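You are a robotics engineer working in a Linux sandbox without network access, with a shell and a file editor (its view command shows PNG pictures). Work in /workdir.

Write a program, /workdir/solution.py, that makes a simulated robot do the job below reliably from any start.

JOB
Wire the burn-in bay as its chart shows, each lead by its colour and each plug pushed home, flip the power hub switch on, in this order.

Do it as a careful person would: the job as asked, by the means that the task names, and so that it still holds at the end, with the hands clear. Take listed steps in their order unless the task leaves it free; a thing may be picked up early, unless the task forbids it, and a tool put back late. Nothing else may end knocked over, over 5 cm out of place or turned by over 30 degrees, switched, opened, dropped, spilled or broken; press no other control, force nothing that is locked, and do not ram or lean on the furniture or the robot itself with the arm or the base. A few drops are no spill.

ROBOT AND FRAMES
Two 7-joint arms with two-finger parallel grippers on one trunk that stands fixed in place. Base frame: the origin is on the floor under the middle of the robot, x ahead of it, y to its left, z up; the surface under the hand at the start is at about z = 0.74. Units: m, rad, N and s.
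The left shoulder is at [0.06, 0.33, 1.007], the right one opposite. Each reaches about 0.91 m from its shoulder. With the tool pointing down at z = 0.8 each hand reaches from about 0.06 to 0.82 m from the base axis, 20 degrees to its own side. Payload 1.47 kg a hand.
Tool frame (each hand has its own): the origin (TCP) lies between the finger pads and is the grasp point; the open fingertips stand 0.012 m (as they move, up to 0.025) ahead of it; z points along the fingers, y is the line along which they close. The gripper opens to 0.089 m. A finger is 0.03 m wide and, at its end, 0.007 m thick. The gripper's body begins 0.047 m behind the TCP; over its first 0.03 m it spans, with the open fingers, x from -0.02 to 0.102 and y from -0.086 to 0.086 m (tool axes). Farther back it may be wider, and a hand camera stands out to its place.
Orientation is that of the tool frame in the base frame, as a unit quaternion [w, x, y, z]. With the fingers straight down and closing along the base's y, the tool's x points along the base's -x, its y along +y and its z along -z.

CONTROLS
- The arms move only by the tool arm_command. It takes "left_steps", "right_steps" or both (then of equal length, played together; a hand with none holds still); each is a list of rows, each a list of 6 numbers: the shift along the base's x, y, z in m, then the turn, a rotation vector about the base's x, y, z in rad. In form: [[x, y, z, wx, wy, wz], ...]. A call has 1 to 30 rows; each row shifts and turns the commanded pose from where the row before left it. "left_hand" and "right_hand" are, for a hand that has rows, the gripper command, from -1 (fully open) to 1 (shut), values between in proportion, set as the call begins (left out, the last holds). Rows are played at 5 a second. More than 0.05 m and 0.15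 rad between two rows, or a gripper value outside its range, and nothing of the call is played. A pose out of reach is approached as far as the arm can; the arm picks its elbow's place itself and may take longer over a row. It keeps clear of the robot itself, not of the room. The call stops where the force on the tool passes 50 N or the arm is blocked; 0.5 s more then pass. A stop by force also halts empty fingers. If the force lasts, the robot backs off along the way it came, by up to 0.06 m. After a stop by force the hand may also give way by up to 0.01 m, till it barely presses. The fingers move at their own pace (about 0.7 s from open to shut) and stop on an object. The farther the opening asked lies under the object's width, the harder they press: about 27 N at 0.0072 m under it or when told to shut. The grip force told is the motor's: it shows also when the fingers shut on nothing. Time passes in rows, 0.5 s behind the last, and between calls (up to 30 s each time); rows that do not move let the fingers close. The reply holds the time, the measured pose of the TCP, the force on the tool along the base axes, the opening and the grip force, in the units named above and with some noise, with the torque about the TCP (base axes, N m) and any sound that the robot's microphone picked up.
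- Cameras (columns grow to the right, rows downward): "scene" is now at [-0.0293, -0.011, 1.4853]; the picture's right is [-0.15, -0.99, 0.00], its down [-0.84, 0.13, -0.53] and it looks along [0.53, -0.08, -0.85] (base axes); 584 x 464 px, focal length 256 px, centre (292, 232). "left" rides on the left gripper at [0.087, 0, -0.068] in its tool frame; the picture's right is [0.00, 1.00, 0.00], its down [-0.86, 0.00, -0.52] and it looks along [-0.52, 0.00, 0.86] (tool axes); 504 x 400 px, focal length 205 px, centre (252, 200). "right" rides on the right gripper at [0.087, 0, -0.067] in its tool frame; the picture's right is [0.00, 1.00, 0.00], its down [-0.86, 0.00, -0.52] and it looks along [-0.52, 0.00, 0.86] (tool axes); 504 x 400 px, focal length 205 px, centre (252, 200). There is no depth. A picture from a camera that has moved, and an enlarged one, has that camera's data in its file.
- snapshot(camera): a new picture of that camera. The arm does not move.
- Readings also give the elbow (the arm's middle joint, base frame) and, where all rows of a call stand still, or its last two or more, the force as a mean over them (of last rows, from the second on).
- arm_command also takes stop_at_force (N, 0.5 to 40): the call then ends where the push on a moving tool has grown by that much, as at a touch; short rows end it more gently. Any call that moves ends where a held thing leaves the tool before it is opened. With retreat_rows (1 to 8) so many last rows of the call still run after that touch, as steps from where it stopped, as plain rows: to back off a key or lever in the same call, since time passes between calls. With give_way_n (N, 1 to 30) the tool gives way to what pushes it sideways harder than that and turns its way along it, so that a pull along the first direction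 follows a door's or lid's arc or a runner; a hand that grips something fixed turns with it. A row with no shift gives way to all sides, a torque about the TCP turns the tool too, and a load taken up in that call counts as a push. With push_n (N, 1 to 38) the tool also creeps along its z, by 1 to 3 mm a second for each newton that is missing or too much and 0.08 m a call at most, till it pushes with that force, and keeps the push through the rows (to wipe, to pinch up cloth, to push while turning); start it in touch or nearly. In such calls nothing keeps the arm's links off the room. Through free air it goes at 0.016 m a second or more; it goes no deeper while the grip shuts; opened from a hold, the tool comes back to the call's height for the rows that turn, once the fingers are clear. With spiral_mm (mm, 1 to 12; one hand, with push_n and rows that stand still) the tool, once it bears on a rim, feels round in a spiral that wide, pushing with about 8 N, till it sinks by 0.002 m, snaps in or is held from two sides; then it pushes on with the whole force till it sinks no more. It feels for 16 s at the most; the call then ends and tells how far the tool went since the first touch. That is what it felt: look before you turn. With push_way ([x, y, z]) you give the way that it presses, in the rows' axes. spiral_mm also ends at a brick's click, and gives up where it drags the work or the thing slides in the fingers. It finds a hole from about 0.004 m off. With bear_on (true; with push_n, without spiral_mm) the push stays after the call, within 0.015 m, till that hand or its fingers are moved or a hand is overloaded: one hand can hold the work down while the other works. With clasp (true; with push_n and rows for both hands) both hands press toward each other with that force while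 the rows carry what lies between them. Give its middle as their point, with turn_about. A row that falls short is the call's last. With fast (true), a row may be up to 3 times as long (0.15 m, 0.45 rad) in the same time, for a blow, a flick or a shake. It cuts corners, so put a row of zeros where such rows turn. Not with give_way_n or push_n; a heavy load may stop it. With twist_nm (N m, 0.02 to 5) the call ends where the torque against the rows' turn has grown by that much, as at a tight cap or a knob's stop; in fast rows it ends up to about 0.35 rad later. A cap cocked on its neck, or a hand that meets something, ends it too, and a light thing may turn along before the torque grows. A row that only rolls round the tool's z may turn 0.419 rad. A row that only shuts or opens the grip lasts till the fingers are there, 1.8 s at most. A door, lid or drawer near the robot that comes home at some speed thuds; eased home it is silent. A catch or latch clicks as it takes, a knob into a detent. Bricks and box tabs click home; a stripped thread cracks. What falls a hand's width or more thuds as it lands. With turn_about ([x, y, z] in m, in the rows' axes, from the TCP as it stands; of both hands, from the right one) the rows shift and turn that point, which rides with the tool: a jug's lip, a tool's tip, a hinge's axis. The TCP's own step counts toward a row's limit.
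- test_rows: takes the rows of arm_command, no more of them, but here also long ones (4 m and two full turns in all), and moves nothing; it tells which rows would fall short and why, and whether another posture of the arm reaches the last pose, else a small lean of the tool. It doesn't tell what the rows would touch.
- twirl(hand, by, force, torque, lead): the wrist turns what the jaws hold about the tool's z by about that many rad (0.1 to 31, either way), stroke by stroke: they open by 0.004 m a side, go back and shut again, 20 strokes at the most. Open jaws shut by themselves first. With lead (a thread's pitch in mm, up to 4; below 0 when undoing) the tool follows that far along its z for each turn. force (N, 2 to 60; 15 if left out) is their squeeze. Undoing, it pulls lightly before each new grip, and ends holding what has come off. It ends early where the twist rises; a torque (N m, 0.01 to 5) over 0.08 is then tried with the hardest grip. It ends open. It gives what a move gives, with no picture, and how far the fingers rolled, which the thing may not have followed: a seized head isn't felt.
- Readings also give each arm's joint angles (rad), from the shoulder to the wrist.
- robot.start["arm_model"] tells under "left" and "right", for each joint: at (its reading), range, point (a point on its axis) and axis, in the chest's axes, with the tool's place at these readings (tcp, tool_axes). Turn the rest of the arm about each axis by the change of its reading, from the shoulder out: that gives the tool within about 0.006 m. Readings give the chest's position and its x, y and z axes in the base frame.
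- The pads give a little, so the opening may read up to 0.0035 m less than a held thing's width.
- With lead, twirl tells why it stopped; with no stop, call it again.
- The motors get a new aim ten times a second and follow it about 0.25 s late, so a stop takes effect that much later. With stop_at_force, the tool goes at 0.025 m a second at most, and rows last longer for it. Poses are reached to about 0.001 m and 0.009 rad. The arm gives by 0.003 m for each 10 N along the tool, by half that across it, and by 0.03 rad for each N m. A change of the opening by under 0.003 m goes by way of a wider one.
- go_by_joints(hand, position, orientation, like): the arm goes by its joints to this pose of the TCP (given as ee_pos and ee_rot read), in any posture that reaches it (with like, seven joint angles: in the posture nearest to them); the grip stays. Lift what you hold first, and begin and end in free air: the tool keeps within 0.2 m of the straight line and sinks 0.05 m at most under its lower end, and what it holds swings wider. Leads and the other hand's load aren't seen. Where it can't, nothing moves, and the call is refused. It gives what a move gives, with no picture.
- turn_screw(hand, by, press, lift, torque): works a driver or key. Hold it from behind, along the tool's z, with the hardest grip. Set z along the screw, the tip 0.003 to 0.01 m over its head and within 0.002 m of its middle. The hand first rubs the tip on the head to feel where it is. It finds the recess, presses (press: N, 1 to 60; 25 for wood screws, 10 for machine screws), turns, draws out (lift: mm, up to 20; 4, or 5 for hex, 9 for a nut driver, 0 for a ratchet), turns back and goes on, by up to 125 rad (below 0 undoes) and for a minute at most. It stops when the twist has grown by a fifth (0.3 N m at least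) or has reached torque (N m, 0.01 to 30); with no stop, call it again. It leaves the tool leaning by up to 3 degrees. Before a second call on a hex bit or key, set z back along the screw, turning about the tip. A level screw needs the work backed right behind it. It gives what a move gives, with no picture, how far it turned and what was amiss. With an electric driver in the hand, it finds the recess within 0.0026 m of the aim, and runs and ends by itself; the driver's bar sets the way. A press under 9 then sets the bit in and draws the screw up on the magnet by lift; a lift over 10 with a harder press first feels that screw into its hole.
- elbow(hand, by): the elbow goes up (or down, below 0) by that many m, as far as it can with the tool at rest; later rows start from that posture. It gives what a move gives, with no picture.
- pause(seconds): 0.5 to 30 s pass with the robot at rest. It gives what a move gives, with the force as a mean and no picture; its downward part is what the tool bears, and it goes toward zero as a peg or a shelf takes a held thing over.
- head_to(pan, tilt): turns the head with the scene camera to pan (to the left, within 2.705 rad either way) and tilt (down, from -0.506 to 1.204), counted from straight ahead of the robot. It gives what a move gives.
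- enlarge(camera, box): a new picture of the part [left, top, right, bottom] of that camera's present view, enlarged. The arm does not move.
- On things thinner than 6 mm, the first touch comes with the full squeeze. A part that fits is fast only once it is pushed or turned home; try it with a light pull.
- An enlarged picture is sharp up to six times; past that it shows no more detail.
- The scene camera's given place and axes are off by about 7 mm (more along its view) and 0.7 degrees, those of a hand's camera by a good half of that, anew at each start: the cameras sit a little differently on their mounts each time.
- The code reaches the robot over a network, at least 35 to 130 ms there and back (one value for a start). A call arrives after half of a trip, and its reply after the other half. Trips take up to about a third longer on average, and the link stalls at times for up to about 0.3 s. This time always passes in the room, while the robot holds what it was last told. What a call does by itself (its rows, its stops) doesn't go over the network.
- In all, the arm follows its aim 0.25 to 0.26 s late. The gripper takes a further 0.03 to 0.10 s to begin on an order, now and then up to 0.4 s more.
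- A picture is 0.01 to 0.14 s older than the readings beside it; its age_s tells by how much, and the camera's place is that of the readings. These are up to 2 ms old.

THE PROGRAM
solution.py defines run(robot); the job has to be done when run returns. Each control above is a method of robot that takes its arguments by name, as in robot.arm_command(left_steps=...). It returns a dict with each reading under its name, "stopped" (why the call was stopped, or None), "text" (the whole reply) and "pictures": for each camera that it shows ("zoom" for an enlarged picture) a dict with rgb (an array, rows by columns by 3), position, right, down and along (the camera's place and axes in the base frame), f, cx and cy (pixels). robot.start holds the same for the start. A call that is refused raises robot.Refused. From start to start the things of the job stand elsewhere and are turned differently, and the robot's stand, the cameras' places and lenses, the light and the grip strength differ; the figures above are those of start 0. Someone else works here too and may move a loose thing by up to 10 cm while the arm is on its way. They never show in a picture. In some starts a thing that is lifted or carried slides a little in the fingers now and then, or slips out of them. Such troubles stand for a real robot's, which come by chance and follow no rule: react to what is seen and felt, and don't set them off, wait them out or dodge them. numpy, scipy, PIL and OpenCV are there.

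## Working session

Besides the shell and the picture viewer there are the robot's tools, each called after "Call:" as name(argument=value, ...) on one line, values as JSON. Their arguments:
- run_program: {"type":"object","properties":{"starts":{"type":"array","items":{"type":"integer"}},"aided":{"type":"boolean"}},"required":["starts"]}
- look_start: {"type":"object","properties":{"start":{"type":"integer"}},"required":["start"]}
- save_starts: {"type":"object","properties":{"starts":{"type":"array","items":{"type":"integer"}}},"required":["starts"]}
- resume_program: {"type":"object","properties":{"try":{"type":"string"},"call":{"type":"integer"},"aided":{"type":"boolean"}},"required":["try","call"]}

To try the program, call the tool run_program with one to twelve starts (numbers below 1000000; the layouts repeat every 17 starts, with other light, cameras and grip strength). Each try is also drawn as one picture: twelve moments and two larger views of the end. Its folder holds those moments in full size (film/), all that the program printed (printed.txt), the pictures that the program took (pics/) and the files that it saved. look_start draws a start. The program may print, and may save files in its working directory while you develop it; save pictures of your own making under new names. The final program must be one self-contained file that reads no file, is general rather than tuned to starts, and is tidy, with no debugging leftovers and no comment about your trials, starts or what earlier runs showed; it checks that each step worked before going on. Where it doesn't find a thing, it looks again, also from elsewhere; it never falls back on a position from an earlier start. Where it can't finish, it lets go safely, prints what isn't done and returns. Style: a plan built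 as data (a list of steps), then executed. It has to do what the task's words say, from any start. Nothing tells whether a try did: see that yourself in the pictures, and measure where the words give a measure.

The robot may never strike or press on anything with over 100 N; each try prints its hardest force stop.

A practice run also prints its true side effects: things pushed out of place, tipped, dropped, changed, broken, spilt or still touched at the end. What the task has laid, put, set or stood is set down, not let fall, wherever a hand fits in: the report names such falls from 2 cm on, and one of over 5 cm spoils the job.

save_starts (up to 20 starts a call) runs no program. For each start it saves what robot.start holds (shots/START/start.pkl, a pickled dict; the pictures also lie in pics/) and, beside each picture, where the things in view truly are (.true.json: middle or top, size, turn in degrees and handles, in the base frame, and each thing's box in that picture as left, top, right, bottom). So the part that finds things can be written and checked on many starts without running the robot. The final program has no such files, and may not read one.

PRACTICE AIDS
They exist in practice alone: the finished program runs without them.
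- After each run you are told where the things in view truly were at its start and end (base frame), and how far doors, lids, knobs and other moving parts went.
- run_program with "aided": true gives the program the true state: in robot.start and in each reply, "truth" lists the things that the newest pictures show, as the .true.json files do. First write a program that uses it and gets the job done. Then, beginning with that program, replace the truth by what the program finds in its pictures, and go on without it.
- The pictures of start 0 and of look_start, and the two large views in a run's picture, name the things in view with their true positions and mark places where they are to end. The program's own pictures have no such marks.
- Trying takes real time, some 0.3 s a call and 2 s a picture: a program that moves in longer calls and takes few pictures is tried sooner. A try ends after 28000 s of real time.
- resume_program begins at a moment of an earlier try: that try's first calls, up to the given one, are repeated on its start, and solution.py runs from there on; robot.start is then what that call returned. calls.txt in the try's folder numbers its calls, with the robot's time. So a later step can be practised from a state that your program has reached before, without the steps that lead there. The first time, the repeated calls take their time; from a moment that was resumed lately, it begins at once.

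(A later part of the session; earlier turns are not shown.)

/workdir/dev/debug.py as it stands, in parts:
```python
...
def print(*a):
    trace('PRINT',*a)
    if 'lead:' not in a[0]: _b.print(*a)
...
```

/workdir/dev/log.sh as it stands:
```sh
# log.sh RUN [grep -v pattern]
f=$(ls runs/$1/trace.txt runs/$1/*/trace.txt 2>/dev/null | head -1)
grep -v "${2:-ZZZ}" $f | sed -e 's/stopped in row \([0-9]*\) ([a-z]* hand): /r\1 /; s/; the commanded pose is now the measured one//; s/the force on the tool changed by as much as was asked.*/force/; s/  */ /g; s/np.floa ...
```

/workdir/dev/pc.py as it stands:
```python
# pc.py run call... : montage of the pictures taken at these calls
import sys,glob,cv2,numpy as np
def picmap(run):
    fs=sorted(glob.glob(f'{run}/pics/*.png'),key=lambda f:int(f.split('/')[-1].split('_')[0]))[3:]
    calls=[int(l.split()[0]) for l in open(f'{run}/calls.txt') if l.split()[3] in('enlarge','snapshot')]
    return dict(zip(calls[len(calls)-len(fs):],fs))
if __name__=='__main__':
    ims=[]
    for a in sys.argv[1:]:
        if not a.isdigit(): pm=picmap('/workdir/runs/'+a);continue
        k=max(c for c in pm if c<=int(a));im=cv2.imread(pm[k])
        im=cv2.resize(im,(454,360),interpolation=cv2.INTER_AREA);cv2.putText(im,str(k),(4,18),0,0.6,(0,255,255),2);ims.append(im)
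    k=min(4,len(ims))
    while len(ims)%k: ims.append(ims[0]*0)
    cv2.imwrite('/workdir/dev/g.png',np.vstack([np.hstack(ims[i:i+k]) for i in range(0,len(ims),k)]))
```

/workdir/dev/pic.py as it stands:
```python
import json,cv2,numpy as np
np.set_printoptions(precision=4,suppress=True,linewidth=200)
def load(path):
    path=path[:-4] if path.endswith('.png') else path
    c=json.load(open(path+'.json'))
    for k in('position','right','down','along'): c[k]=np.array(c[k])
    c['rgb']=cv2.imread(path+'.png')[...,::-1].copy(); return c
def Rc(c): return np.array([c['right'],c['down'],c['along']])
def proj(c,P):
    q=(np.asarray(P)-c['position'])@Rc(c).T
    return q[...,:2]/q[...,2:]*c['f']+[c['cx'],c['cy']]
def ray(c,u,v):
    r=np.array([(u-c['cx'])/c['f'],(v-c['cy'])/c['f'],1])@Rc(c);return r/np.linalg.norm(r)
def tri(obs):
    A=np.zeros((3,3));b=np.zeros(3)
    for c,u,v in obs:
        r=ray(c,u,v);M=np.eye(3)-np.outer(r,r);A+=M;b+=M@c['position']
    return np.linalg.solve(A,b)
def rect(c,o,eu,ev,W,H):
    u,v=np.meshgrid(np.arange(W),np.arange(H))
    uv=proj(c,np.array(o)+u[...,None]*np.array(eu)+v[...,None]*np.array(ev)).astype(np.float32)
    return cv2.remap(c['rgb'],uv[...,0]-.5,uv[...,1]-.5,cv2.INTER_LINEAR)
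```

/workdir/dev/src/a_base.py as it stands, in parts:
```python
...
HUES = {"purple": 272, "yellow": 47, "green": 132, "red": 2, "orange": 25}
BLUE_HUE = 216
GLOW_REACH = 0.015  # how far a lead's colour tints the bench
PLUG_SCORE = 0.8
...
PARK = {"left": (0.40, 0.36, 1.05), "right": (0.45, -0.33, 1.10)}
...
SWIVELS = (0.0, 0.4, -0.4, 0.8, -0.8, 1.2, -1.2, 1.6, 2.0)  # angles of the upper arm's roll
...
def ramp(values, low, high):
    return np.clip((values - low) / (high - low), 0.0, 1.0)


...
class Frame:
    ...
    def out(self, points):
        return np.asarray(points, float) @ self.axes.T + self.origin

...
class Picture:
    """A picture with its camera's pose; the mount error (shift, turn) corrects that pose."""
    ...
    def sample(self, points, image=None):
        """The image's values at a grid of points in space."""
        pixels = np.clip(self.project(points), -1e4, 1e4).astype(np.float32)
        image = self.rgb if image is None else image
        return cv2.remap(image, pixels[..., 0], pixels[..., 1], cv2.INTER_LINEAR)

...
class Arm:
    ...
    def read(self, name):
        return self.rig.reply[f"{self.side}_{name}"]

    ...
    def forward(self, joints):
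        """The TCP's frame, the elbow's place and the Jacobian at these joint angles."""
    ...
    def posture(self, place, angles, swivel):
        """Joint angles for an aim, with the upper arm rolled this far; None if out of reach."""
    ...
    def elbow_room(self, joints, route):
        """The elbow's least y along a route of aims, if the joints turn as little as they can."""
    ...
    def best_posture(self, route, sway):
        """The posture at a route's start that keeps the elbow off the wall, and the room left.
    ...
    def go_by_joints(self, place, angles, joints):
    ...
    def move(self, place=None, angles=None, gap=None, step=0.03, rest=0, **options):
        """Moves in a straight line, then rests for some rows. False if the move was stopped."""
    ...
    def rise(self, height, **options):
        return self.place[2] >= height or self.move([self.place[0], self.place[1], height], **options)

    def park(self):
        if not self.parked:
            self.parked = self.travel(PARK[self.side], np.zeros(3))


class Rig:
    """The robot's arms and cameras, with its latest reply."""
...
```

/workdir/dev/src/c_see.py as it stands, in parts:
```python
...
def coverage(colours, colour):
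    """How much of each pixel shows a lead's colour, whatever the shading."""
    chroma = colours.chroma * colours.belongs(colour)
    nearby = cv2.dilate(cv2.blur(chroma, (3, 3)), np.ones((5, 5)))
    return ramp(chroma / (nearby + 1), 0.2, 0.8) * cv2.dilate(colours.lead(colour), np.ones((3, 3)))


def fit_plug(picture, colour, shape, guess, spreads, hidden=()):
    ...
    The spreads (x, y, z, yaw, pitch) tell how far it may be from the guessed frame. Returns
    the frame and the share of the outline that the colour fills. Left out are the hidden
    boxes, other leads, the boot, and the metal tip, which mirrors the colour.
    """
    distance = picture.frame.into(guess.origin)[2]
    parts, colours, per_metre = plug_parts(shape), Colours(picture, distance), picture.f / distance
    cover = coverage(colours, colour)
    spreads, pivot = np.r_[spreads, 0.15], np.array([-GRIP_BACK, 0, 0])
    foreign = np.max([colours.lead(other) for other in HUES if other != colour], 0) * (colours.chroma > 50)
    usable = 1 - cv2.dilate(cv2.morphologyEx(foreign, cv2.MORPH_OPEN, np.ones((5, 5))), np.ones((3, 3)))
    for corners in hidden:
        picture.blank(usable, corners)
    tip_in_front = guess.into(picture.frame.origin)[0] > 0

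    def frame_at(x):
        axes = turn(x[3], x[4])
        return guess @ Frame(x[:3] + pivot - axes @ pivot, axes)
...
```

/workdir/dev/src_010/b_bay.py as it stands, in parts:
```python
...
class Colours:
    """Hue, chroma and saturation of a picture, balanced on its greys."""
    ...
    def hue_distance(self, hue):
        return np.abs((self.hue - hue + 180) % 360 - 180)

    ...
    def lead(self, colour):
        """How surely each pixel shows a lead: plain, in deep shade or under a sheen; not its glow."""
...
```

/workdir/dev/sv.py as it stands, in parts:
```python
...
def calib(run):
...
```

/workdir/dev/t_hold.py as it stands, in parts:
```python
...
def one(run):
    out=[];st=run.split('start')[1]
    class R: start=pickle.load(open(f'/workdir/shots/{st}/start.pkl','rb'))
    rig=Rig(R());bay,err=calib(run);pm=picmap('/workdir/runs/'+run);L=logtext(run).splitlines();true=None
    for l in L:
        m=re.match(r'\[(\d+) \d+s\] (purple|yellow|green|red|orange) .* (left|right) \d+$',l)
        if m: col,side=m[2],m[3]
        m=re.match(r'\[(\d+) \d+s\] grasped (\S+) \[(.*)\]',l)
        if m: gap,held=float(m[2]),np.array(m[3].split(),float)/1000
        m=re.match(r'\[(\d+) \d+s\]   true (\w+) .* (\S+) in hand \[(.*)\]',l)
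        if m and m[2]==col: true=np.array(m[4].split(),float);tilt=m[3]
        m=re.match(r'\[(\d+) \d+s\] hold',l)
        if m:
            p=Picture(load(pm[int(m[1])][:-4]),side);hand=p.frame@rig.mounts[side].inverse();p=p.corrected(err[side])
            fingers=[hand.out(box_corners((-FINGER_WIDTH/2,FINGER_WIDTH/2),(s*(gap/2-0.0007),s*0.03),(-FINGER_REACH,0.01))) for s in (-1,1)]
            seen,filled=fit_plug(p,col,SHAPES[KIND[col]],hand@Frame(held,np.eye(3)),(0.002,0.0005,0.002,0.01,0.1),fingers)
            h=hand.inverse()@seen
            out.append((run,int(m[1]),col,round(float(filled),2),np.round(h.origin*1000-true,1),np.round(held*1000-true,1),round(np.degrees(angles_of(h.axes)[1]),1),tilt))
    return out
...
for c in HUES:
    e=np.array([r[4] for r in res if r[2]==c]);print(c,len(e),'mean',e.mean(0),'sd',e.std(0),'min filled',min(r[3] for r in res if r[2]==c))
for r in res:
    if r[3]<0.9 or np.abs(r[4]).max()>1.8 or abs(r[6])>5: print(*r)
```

```bash
cd /workdir && sed -i 's/true=None$/true=col=None/; s/Pool(8)/Pool(2)/' dev/t_hold.py && export OMP_NUM_THREADS=1 OPENBLAS_NUM_THREADS=1 && time python dev/t_hold.py $(ls runs | grep 014_)
```

```text
purple 24 mean [-0.5917  0.1     0.0417] sd [0.7421 0.3617 1.019 ] min filled 0.99
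yellow 24 mean [-0.4458  0.1375  0.15  ] sd [0.4941 0.3924 0.6124] min filled 1.0
green 24 mean [ 1.3042 -0.0417  0.2458] sd [6.71   0.5671 0.672 ] min filled 0.98
red 24 mean [-0.5208  0.0417 -0.1375] sd [0.5393 0.4663 0.7847] min filled 0.95
orange 28 mean [ 2.8786 -0.4357  1.1679] sd [8.0902 2.1041 6.0281] min filled 0.0
014_start10 154 green 1.0 [-0.6 -0.3  0.2] [-1.2 -0.3  0.1] -5.3 94
014_start10 220 red 0.97 [-1.9  0.9 -3. ] [-2.2  0.6 -3.2] 8.7 75
014_start10 247 orange 0.0 [ 2.1 -0.2  0.8] [-0.6 -0.3 -0.7] 2.0 90
014_start10 266 orange 0.0 [1.5 0.3 1.2] [-0.9  0.2 -0.1] 2.5 90
014_start10 286 orange 0.91 [ 5.  -4.5 32.1] [ 3.  -3.4 31.3] 2.8 90
014_start11 313 orange 0.93 [ 1.3 -0.1  2.2] [-0.7 -0.5 -0.1] -7.4 90
014_start12 106 yellow 1.0 [ 0.3 -0.1  1.4] [ 0.5 -0.5  0.8] -5.8 94
014_start14 175 green 0.99 [-1.5 -0.4  0.9] [-0.2 -0.2 -0.5] -6.6 90
014_start14 262 orange 0.95 [-1.5  1.5 -2.3] [-1.6  0.5 -1.1] 4.5 87
014_start15 90 purple 0.99 [-3.1  0.7 -1.7] [-1.8  0.6 -3.9] -4.2 95
014_start15 385 orange 0.88 [0.2 0.5 0.3] [0.3 0.4 0.2] 0.2 90
014_start16 173 purple 1.0 [-2.   0.1 -3.8] [-5.6  0.6 -0.3] 3.1 89
014_start3 322 orange 0.93 [27.4  0.4  0.3] [28.3  0.6 -0.5] -0.4 90
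014_start6 305 orange 0.92 [-1.6  2.7 -1.5] [-2.2  3.2 -2. ] -11.0 80
014_start6 337 orange 0.97 [27.1 -0.2 -0.1] [27.   0.2  0. ] -0.0 90
014_start6 592 orange 0.92 [23.1 -9.6 -2.4] [23.2 -9.2 -2.9] -5.7 83
014_start8 167 green 0.99 [23.5 -0.9  1. ] [25.  -0.2  0. ] -4.1 90
014_start8 189 green 0.99 [23.5  0.5  1.5] [25.1 -0.  -0.3] -6.3 90
real	0m25.120s
user	0m44.954s
sys	0m1.649s
```

```bash
cd /workdir && cat > dev/t_tmp.py <<'E'
exec(open('/workdir/dev/env.py').read())
from pc import picmap
for run,c in (('014_start10',247),('014_start16',329),('014_start10',220)):
    p=Picture(load(picmap('/workdir/runs/'+run)[c][:-4]),'right');C=Colours(p,0.11);r=int(p.size[1]*0.72);cs=slice(int(p.size[0]*0.36),int(p.size[0]*0.53),7)
    print(p.size);print(C.hue[r,cs].round());print(C.saturation[r,cs].round(2));print(C.chroma[r,cs].round());print(coverage(C,'orange' if c!=220 else 'red')[r,cs].round(1))
E
python dev/t_tmp.py
```

```text
[504 400]
[44. 43. 43.  9. 14. 14. 23. 26. 25. 27. 27. 27. 27.]
[0.96 0.88 0.96 0.78 0.96 0.97 0.99 0.99 1.   1.   1.   0.99 0.99]
[ 5.  8. 11. 19. 34. 35. 46. 53. 53. 63. 63. 67. 59.]
[0.  0.  0.  0.  0.9 1.  1.  1.  1.  1.  1.  1.  1. ]
[504 400]
[47. 39. 36. 43. 25. 27. 21. 23. 26. 26. 27. 28. 28.]
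[0.46 0.24 0.84 0.77 0.98 0.97 1.   0.99 0.99 1.   0.99 1.   0.99]
[ 9.  7.  7.  8. 40. 81. 47. 56. 64. 65. 80. 81. 86.]
[0.  0.  0.  0.  0.6 1.  1.  1.  1.  1.  1.  1.  1. ]
[504 400]
[40. 37. 41. 17. 11.  1.  2.  5.  8.  7.  7.  8.  7.]
[0.9  0.9  0.81 0.91 0.99 1.   0.94 0.98 1.   1.   0.98 1.   0.98]
[ 8. 12. 13. 30. 21. 29. 39. 52. 65. 68. 71. 72. 68.]
[0.  0.  0.  0.  0.9 1.  1.  1.  1.  1.  1.  1.  1. ]
```

```bash
cd /workdir && cat > dev/t_tmp.py <<'E'
exec(open('/workdir/dev/env.py').read())
from pc import picmap
ims=[]
for run,c in (('014_start10',247),('014_start16',329)):
    p=Picture(load(picmap('/workdir/runs/'+run)[c][:-4]),'right');C=Colours(p,0.11)
    f=np.max([C.lead(o) for o in HUES if o!='orange'],0)*(C.chroma>50)
    ims+=[np.clip(C.hue*5,0,255)[50:,150:350],255*coverage(C,'orange')[50:,150:350],255*f[50:,150:350]]
cv2.imwrite('/workdir/dev/g.png',np.hstack(ims))
E
python dev/t_tmp.py
```

```text
[ WARN:0@0.621] global loadsave.cpp:1063 imwrite_ Unsupported depth image for selected encoder is fallbacked to CV_8U.
```

View /workdir/dev/g.png

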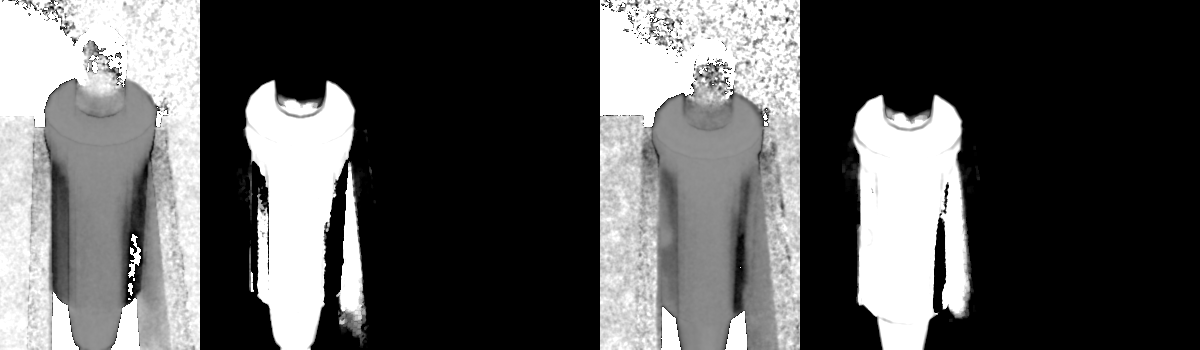

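```bash
cd /workdir && python - <<'E'
p='dev/src/c_see.py';s=open(p).read()
s=s.replace('''    return ramp(chroma / (nearby + 1), 0.2, 0.8) * cv2.dilate(colours.lead(colour), np.ones((3, 3)))
''','''    lit = ramp(chroma / (nearby + 1), 0.2, 0.8) * cv2.dilate(colours.lead(colour), np.ones((3, 3)))
    shaded = (ramp(colours.hue_distance(HUES[colour]), 35, 28) * ramp(colours.saturation, 0.85, 0.93)
              * ramp(colours.chroma, 10, 16) * (colours.chroma <= DIM_CHROMA))
    return np.maximum(lit, shaded)
''')
s=s.replace("(colours.chroma > 50)","(colours.chroma > DIM_CHROMA)")
open(p,'w').write(s)
p='dev/src/a_base.py';s=open(p).read()
s=s.replace("GLOW_REACH = 0.015","DIM_CHROMA = 50  # in shade this deep, a lead's hue may pass for its neighbour's\nGLOW_REACH = 0.015")
open(p,'w').write(s)
E
sed -i 's/for r in res:$/for r in [r for r in res if np.abs(r[5]).max()<15]:/; s/for r in res if r\[2\]==c\]);/for r in res if r[2]==c and np.abs(r[5]).max()<15]);/' dev/t_hold.py; export OMP_NUM_THREADS=1 OPENBLAS_NUM_THREADS=1 && python dev/t_hold.py $(ls runs | grep 014_)
```

```text
purple 24 mean [-0.5917  0.1     0.0417] sd [0.7421 0.3617 1.019 ] min filled 0.99
yellow 24 mean [-0.4167  0.1     0.2042] sd [0.4696 0.4082 0.5784] min filled 1.0
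green 22 mean [-0.7091 -0.0273  0.1409] sd [0.5151 0.5512 0.6088] min filled 0.98
red 24 mean [-0.4958  0.0333 -0.0958] sd [0.4912 0.4687 0.6686] min filled 0.98
orange 24 mean [-0.4958 -0.0083 -0.3917] sd [0.4005 0.8612 0.7932] min filled 0.99
014_start10 154 green 1.0 [-0.6 -0.3  0.2] [-1.2 -0.3  0.1] -5.3 94
014_start10 220 red 0.99 [-1.3  0.9 -2.4] [-2.2  0.6 -3.2] 11.1 75
014_start10 357 orange 0.99 [ 0.1 -0.1 -1.6] [-0.4  0.  -1.1] 5.8 85
014_start12 106 yellow 1.0 [ 0.3 -0.1  1.4] [ 0.5 -0.5  0.8] -5.8 94
014_start14 175 green 0.99 [-1.4 -0.4  0.6] [-0.2 -0.2 -0.5] -5.7 90
014_start14 262 orange 1.0 [-1.5  1.5 -2.2] [-1.6  0.5 -1.1] 4.3 87
014_start15 90 purple 1.0 [-3.1  0.7 -1.7] [-1.8  0.6 -3.9] -4.2 95
014_start16 173 purple 1.0 [-2.   0.1 -3.8] [-5.6  0.6 -0.3] 3.1 89
014_start6 305 orange 0.99 [-1.2  2.7 -2.8] [-2.2  3.2 -2. ] 8.7 80
```

```bash
cd /workdir && sh dev/log.sh 014_start16 | awk '($1>=89 && $1<=182)' | grep -v "true\|hold" | cut -c1-130; sed -n 388,398p runs/014_start16/calls.txt;  python dev/pc.py 014_start16 111 128 145 160 182 380 398 418
```

```text
89 purple 3 [-0.061 0.24 -0.034] -109.8 drive dock USB left 1
92 seen [0.532 0.01 0.744] -112.4997 [0.022 0.027] 0.0
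96 grasped 0.0162 [17.639 0. -23.102]
104 touch [-5.204 -0.782 0.305] [0.2154, 0.2437, 1.2456]
105 pushed [1.996 -1.382 1.505] True
111 purple 3 [-0.013 0.339 -0.034] -59.8 black computer USB left 0
111 tow 0.098 [-0.09 0.397 -0.036] -14.0 left [-0.18 0.41 -0.036] -14.0179
118 pinch 0.0032 [0.505 0.168 0.767] 62.2876 0.0005
128 purple 1 [-0.037 0.365 -0.034] -29.8 black computer USB left 2
128 tow 0.07 [-0.105 0.391 -0.036] -8.8 left [-0.16 0.38 -0.036] -8.8446
135 pinch 0.0028 [0.489 0.16 0.765] 64.5573 -0.0005
145 purple 2 [-0.085 0.335 -0.034] -79.8 black computer USB left 0
148 seen [0.508 0.104 0.744] -82.0584 [0.022 0.029] 0.0
152 grasped 0.016 [17.616 0. -24.501]
154 stop 5.0 r3 force
154 PRINT purple lead: the plug was held back or lost on the way
155 stop 4 r11 force
160 purple 2 [-0.093 0.335 -0.034] -84.8 black computer USB left 1
163 seen [0.499 0.104 0.744] -88.6673 [0.027 0.029] 0.0
167 grasped 0.0159 [18.141 -0. -24.833]
175 touch [-6.701 -0.221 -2.011] [0.2192, 0.2372, 1.2402]
176 pushed [0.399 -1.821 -0.611] True
182 yellow 2 [-0.185 0.124 -0.032] -84.8 black computer NET left 0
388 767.0 s enlarge
389 767.4 s enlarge
390 770.1 s go_by_joints
391 772.7 s arm_command
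392 776.4 s arm_command
393 777.8 s arm_command
394 778.6 s arm_command
395 781.4 s arm_command
396 782.5 s arm_command
397 784.9 s go_by_joints
398 785.0 s enlarge
```

View /workdir/dev/g.png

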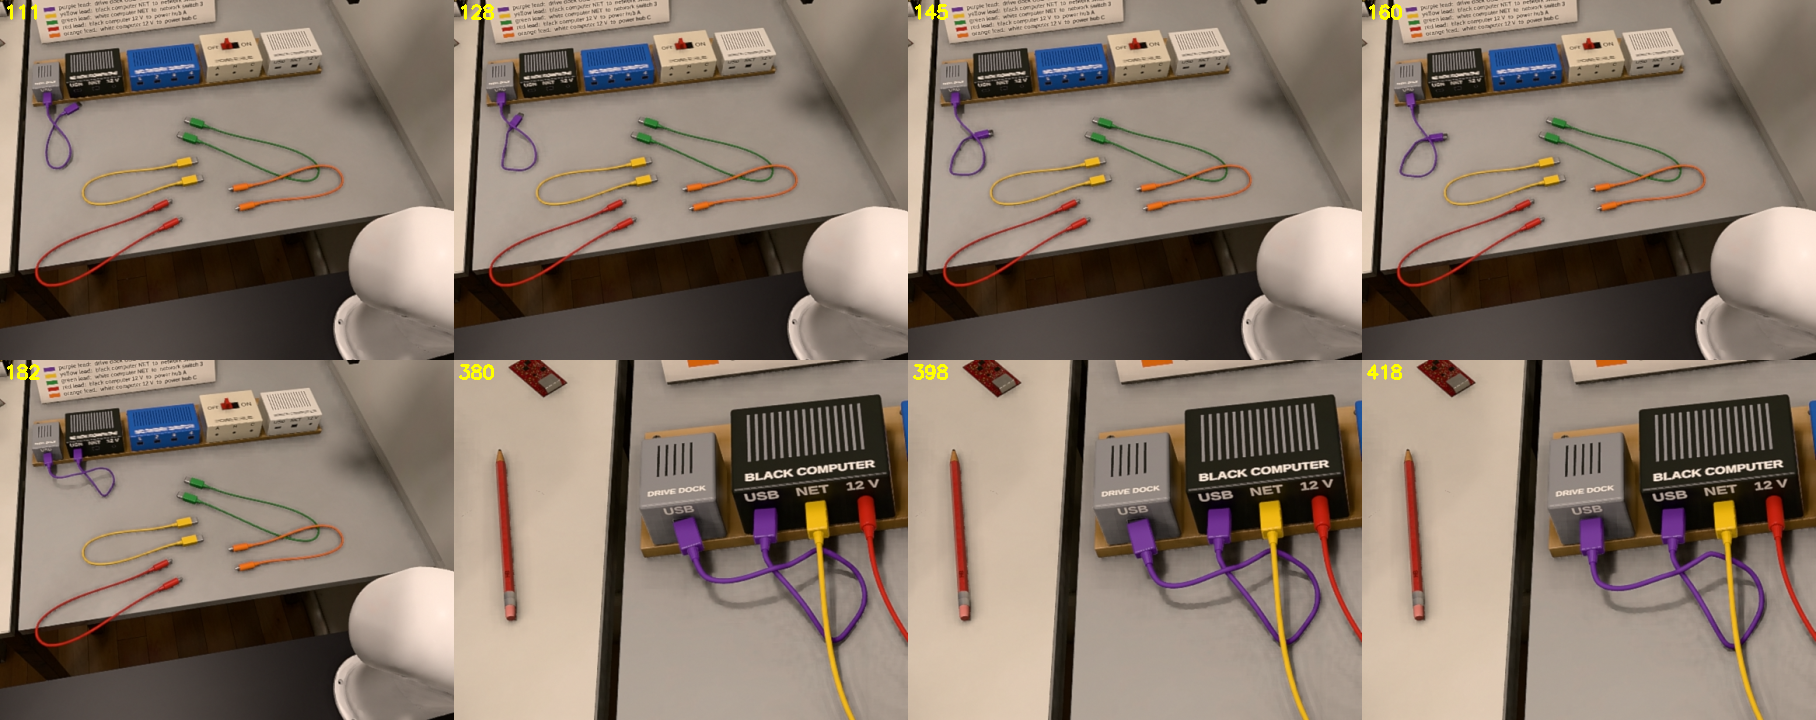

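```bash
cd /workdir && cat > dev/t_tmp.py <<'E'
exec(open('/workdir/dev/env.py').read())
from pc import picmap
from sv import calib
run='014_start16';bay,err=calib(run);p=Picture(load(picmap('/workdir/runs/'+run)[380][:-4]),'scene',err['scene'])
zs=np.arange(0.015,0.05,0.002)
for y in (0.372,0.412,0.24): print(y,p.sample(bay.out([[[0,y,z] for z in zs]])).mean(2).round())
print(zs)
trace=print
class R: start=pickle.load(open('/workdir/shots/5/start.pkl','rb'))
rig=Rig(R());a=rig.arms['right'];rig.reply=dict(rig.reply)
j=a.best_posture([(np.array(PARK['right']),[0,0,0])],np.inf)[0];rig.reply['right_joint angles']=j;print(j)
for place,yaw in (((0.477,-0.282),68),((0.486,-0.324),-32),((0.441,-0.285),56)):
    ang=[np.radians(yaw),0,0];route=[(np.r_[place,0.93],ang),(np.r_[place,0.7665],ang)]
    for s in SWIVELS:
        q=a.posture(*route[0],s)
        if q is not None: print(s,q.round(2),a.forward(q)[1].round(3),round(a.elbow_room(q,route),3),np.linalg.svd(a.forward(q)[2])[1][-1].round(3))
    print('->',a.best_posture(route,np.inf))
E
python dev/t_tmp.py; sed -n 195,201p runs/014_start5/calls.txt
```

```text
0.372 [[ 80.  79. 111. 147. 147. 136. 136. 136. 131. 194. 203. 140. 135. 136. 136. 136. 136. 135.]]
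0.412 [[ 85.  86. 125. 151. 144. 136. 136. 136. 135. 136. 136. 137. 136. 135. 133. 123. 115. 122.]]
0.24 [[12. 14. 13. 12. 12. 18. 68. 58. 30. 31. 30. 30. 30. 30. 30. 30. 30. 31.]]
[0.015 0.017 0.019 0.021 0.023 0.025 0.027 0.029 0.031 0.033 0.035 0.037 0.039 0.041 0.043 0.045 0.047 0.049]
[-0.4877 -0.3228  0.4     1.9579  0.1243  1.4833 -0.1172]
0.0 [ 0.11 -0.12  0.    2.29 -0.    0.98 -1.07] [ 0.076 -0.328  1.304] -0.328 0.198
0.4 [-0.3  -0.13  0.4   2.29  0.06  0.98 -1.12] [ 0.075 -0.313  1.304] -0.341 0.177
-0.4 [ 0.53 -0.13 -0.4   2.29 -0.06  0.98 -1.02] [ 0.078 -0.343  1.304] -0.343 0.177
0.8 [-0.71 -0.18  0.8   2.28  0.15  0.99 -1.19] [ 0.073 -0.292  1.302] -0.372 0.125
-0.8 [ 0.94 -0.18 -0.8   2.28 -0.15  0.99 -0.95] [ 0.081 -0.365  1.302] -0.365 0.125
1.2 [-1.17 -0.36  1.2   2.27  0.39  1.04 -1.38] [ 0.071 -0.232  1.288] -0.267 0.09
-1.2 [ 1.4  -0.36 -1.2   2.27 -0.39  1.04 -0.76] [ 0.093 -0.423  1.288] -0.423 0.09
2.0 [-1.82  0.31  2.    2.28 -0.33  1.02 -0.81] [ 0.089 -0.407  1.293] -0.407 0.089
-> (array([-1.1668, -0.3617,  1.2   ,  2.2706,  0.3918,  1.0423, -1.3821]), -0.295)
0.0 [ 0.01 -0.1   0.    2.26 -0.    0.98  0.57] [ 0.083 -0.33   1.304] -0.33 0.197
0.4 [-0.4  -0.11  0.4   2.26  0.05  0.98  0.53] [ 0.082 -0.317  1.303] -0.354 0.176
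-0.4 [ 0.42 -0.11 -0.4   2.26 -0.05  0.98  0.61] [ 0.083 -0.342  1.303] -0.342 0.176
0.8 [-0.81 -0.15  0.8   2.26  0.13  0.99  0.47] [ 0.083 -0.299  1.302] -0.385 0.124
-0.8 [ 0.84 -0.15 -0.8   2.26 -0.13  0.99  0.67] [ 0.084 -0.36   1.302] -0.36 0.124
1.2 [-1.25 -0.3   1.2   2.25  0.32  1.02  0.32] [ 0.085 -0.251  1.293] -0.308 0.081
-1.2 [ 1.28 -0.3  -1.2   2.25 -0.32  1.02  0.83] [ 0.088 -0.409  1.293] -0.421 0.081
2.0 [-1.93  0.25  2.    2.26 -0.27  1.01  0.79] [ 0.086 -0.396  1.296] -0.396 0.083
-> (array([-1.2525, -0.2961,  1.2   ,  2.2536,  0.3244,  1.0223,  0.3172]), np.float64(-0.30805770435096747))
0.0 [ 0.12 -0.24  0.    2.41  0.    0.98 -0.86] [ 0.04  -0.332  1.304] -0.332 0.203
0.4 [-0.3  -0.26  0.4   2.41  0.12  0.98 -0.96] [ 0.037 -0.302  1.302] -0.335 0.18
-0.4 [ 0.54 -0.26 -0.4   2.41 -0.12  0.98 -0.76] [ 0.045 -0.363  1.302] -0.363 0.18
0.8 [-0.73 -0.35  0.8   2.4   0.3   1.02 -1.1 ] [ 0.035 -0.257  1.294] -0.361 0.135
-0.8 [ 0.97 -0.35 -0.8   2.4  -0.3   1.02 -0.62] [ 0.053 -0.407  1.294] -0.407 0.135
1.2 [-1.32 -0.88  1.2   2.34  0.83  1.33 -1.54] [ 0.053 -0.111  1.208] -0.111 0.158
-1.2 [ 1.59 -0.95 -1.2   2.33 -0.88  1.38 -0.15] [ 0.113 -0.556  1.193] -0.56 0.166
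2.0 [-1.73  0.66  2.    2.37 -0.65  1.17 -0.33] [ 0.081 -0.498  1.252] -0.498 0.133
-> (array([-1.3168, -0.8816,  1.1954,  2.3404,  0.8324,  1.3292, -1.5352]), -0.295)
195 390.3 s enlarge
196 393.5 s go_by_joints
197 395.3 s arm_command
198 395.4 s enlarge
199 396.9 s arm_command
200 399.2 s go_by_joints
201 402.0 s arm_command
```

```bash
cd /workdir && cat > dev/exp4.py <<'E'
np.set_printoptions(precision=3,suppress=True,linewidth=200)
def trace(*a): pass
def run(robot):
    rig=Rig(robot);a=rig.arms['right'];rig.arms['left'].park()
    for place,yaw in (((0.477,-0.282),68),((0.486,-0.324),-32),((0.441,-0.285),56)):
        a.park()
        ang=[np.radians(yaw),0,0];route=[(np.r_[place,0.93],ang),(np.r_[place,0.7665],ang)]
        j,room=a.best_posture(route,np.inf);print('like',j,room)
        a.go_by_joints(*route[0],j)
        for z in (0.93,0.90,0.86,0.83):
            a.move(np.r_[place,z],rest=3 if z==0.86 else 0);q=np.array(a.read('joint angles'))
            print(z,q,a.read('elbow')[1],round(a.elbow_room(q,[(a.place,ang),route[1]]),3))
        a.rise(0.93)
E
cat dev/src/a_base.py dev/src/b_bay.py dev/src/c_see.py dev/exp4.py > solution.py
```

```text
(no output)
```

Call:
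run_program(starts=[5], aided=true)

```text
start 5: the program ran to its end; ended at 36 s after 22 calls; force stops 0; side effects: none; picture: runs/016_start5/film.png
truly, at the start (base frame, m): purple usb lead middle [0.545, -0.058, 0.742]; purple plug middle [0.51, -0.148, 0.744], turned 170.0 degrees; purple plug middle [0.549, -0.154, 0.744], turned 170.0 degrees; yellow network lead middle [0.434, 0.061, 0.743]; yellow plug middle [0.365, -0.035, 0.746], turned 154.0 degrees; yellow plug middle [0.401, -0.053, 0.746], turned 154.0 degrees; green network lead middle [0.467, -0.361, 0.743]; green plug middle [0.505, -0.218, 0.746], turned -23.0 degrees; green plug middle [0.542, -0.234, 0.746], turned -23.0 degrees; red power lead middle [0.326, 0.021, 0.743]; red plug middle [0.305, -0.113, 0.746], turned 180.0 degrees; red plug middle [0.345, -0.113, 0.746], turned 180.0 degrees; orange power lead middle [0.366, -0.326, 0.743]; orange plug middle [0.302, -0.229, 0.746], turned 24.0 degrees; orange plug middle [0.338, -0.213, 0.746], turned 24.0 degrees; power hub switch middle [0.647, -0.222, 0.813], slid to 0.0 (shut 0.0, open 0.016)
truly, at the end (base frame, m): purple usb lead middle [0.545, -0.058, 0.742]; purple plug middle [0.51, -0.148, 0.744], turned 170.0 degrees; purple plug middle [0.549, -0.154, 0.744], turned 170.0 degrees; yellow network lead middle [0.434, 0.061, 0.743]; yellow plug middle [0.365, -0.035, 0.746], turned 154.0 degrees; yellow plug middle [0.401, -0.053, 0.746], turned 154.0 degrees; green network lead middle [0.467, -0.361, 0.743]; green plug middle [0.505, -0.218, 0.746], turned -23.0 degrees; green plug middle [0.542, -0.234, 0.746], turned -23.0 degrees; red power lead middle [0.326, 0.021, 0.743]; red plug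 middle [0.305, -0.113, 0.746], turned 180.0 degrees; red plug middle [0.345, -0.113, 0.746], turned 180.0 degrees; orange power lead middle [0.366, -0.326, 0.743]; orange plug middle [0.302, -0.229, 0.746], turned 24.0 degrees; orange plug middle [0.338, -0.213, 0.746], turned 24.0 degrees; power hub switch middle [0.647, -0.222, 0.813], slid to 0.0 (shut 0.0, open 0.016)
truly, parts that move: power hub switch slides from 0 (shut) to 16 (open) mm: 0 at the start, 0 to 0 on the way, 0 at the end
like [-1.167 -0.362  1.2    2.271  0.392  1.042 -1.382] -0.295
0.93 [-1.103 -0.312  1.15   2.274  0.335  1.028 -1.342] -0.2422 -0.406
0.9 [-1.141 -0.244  1.222  2.328  0.291  0.918 -1.3  ] -0.2645 -0.402
0.86 [-1.339 -0.084  1.449  2.384  0.12   0.768 -1.166] -0.3019 -0.319
0.83 [-1.168  0.192  1.278  2.405 -0.286  0.7   -0.862] -0.3754 -0.41
like [-1.252 -0.296  1.2    2.254  0.324  1.022  0.317] -0.30805770435096747
0.93 [-1.225 -0.278  1.176  2.255  0.304  1.018  0.33 ] -0.2579 -0.423
0.9 [-1.285 -0.192  1.265  2.3    0.234  0.915  0.386] -0.2754 -0.426
0.86 [-1.36   0.079  1.377  2.358 -0.108  0.773  0.649] -0.3521 -0.425
0.83 [-1.189  0.225  1.201  2.374 -0.319  0.714  0.801] -0.3905 -0.423
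like [-1.317 -0.882  1.195  2.34   0.832  1.329 -1.535] -0.295
0.93 [-1.269 -0.801  1.183  2.351  0.77   1.269 -1.482] -0.1301 -0.128
0.9 [-1.292 -0.792  1.264  2.396  0.819  1.19  -1.496] -0.1266 -0.127
0.86 [-1.347 -0.768  1.389  2.442  0.883  1.082 -1.52 ] -0.1242 -0.127
0.83 [-1.417 -0.754  1.51   2.463  0.946  0.998 -1.55 ] -0.1252 -0.126
```

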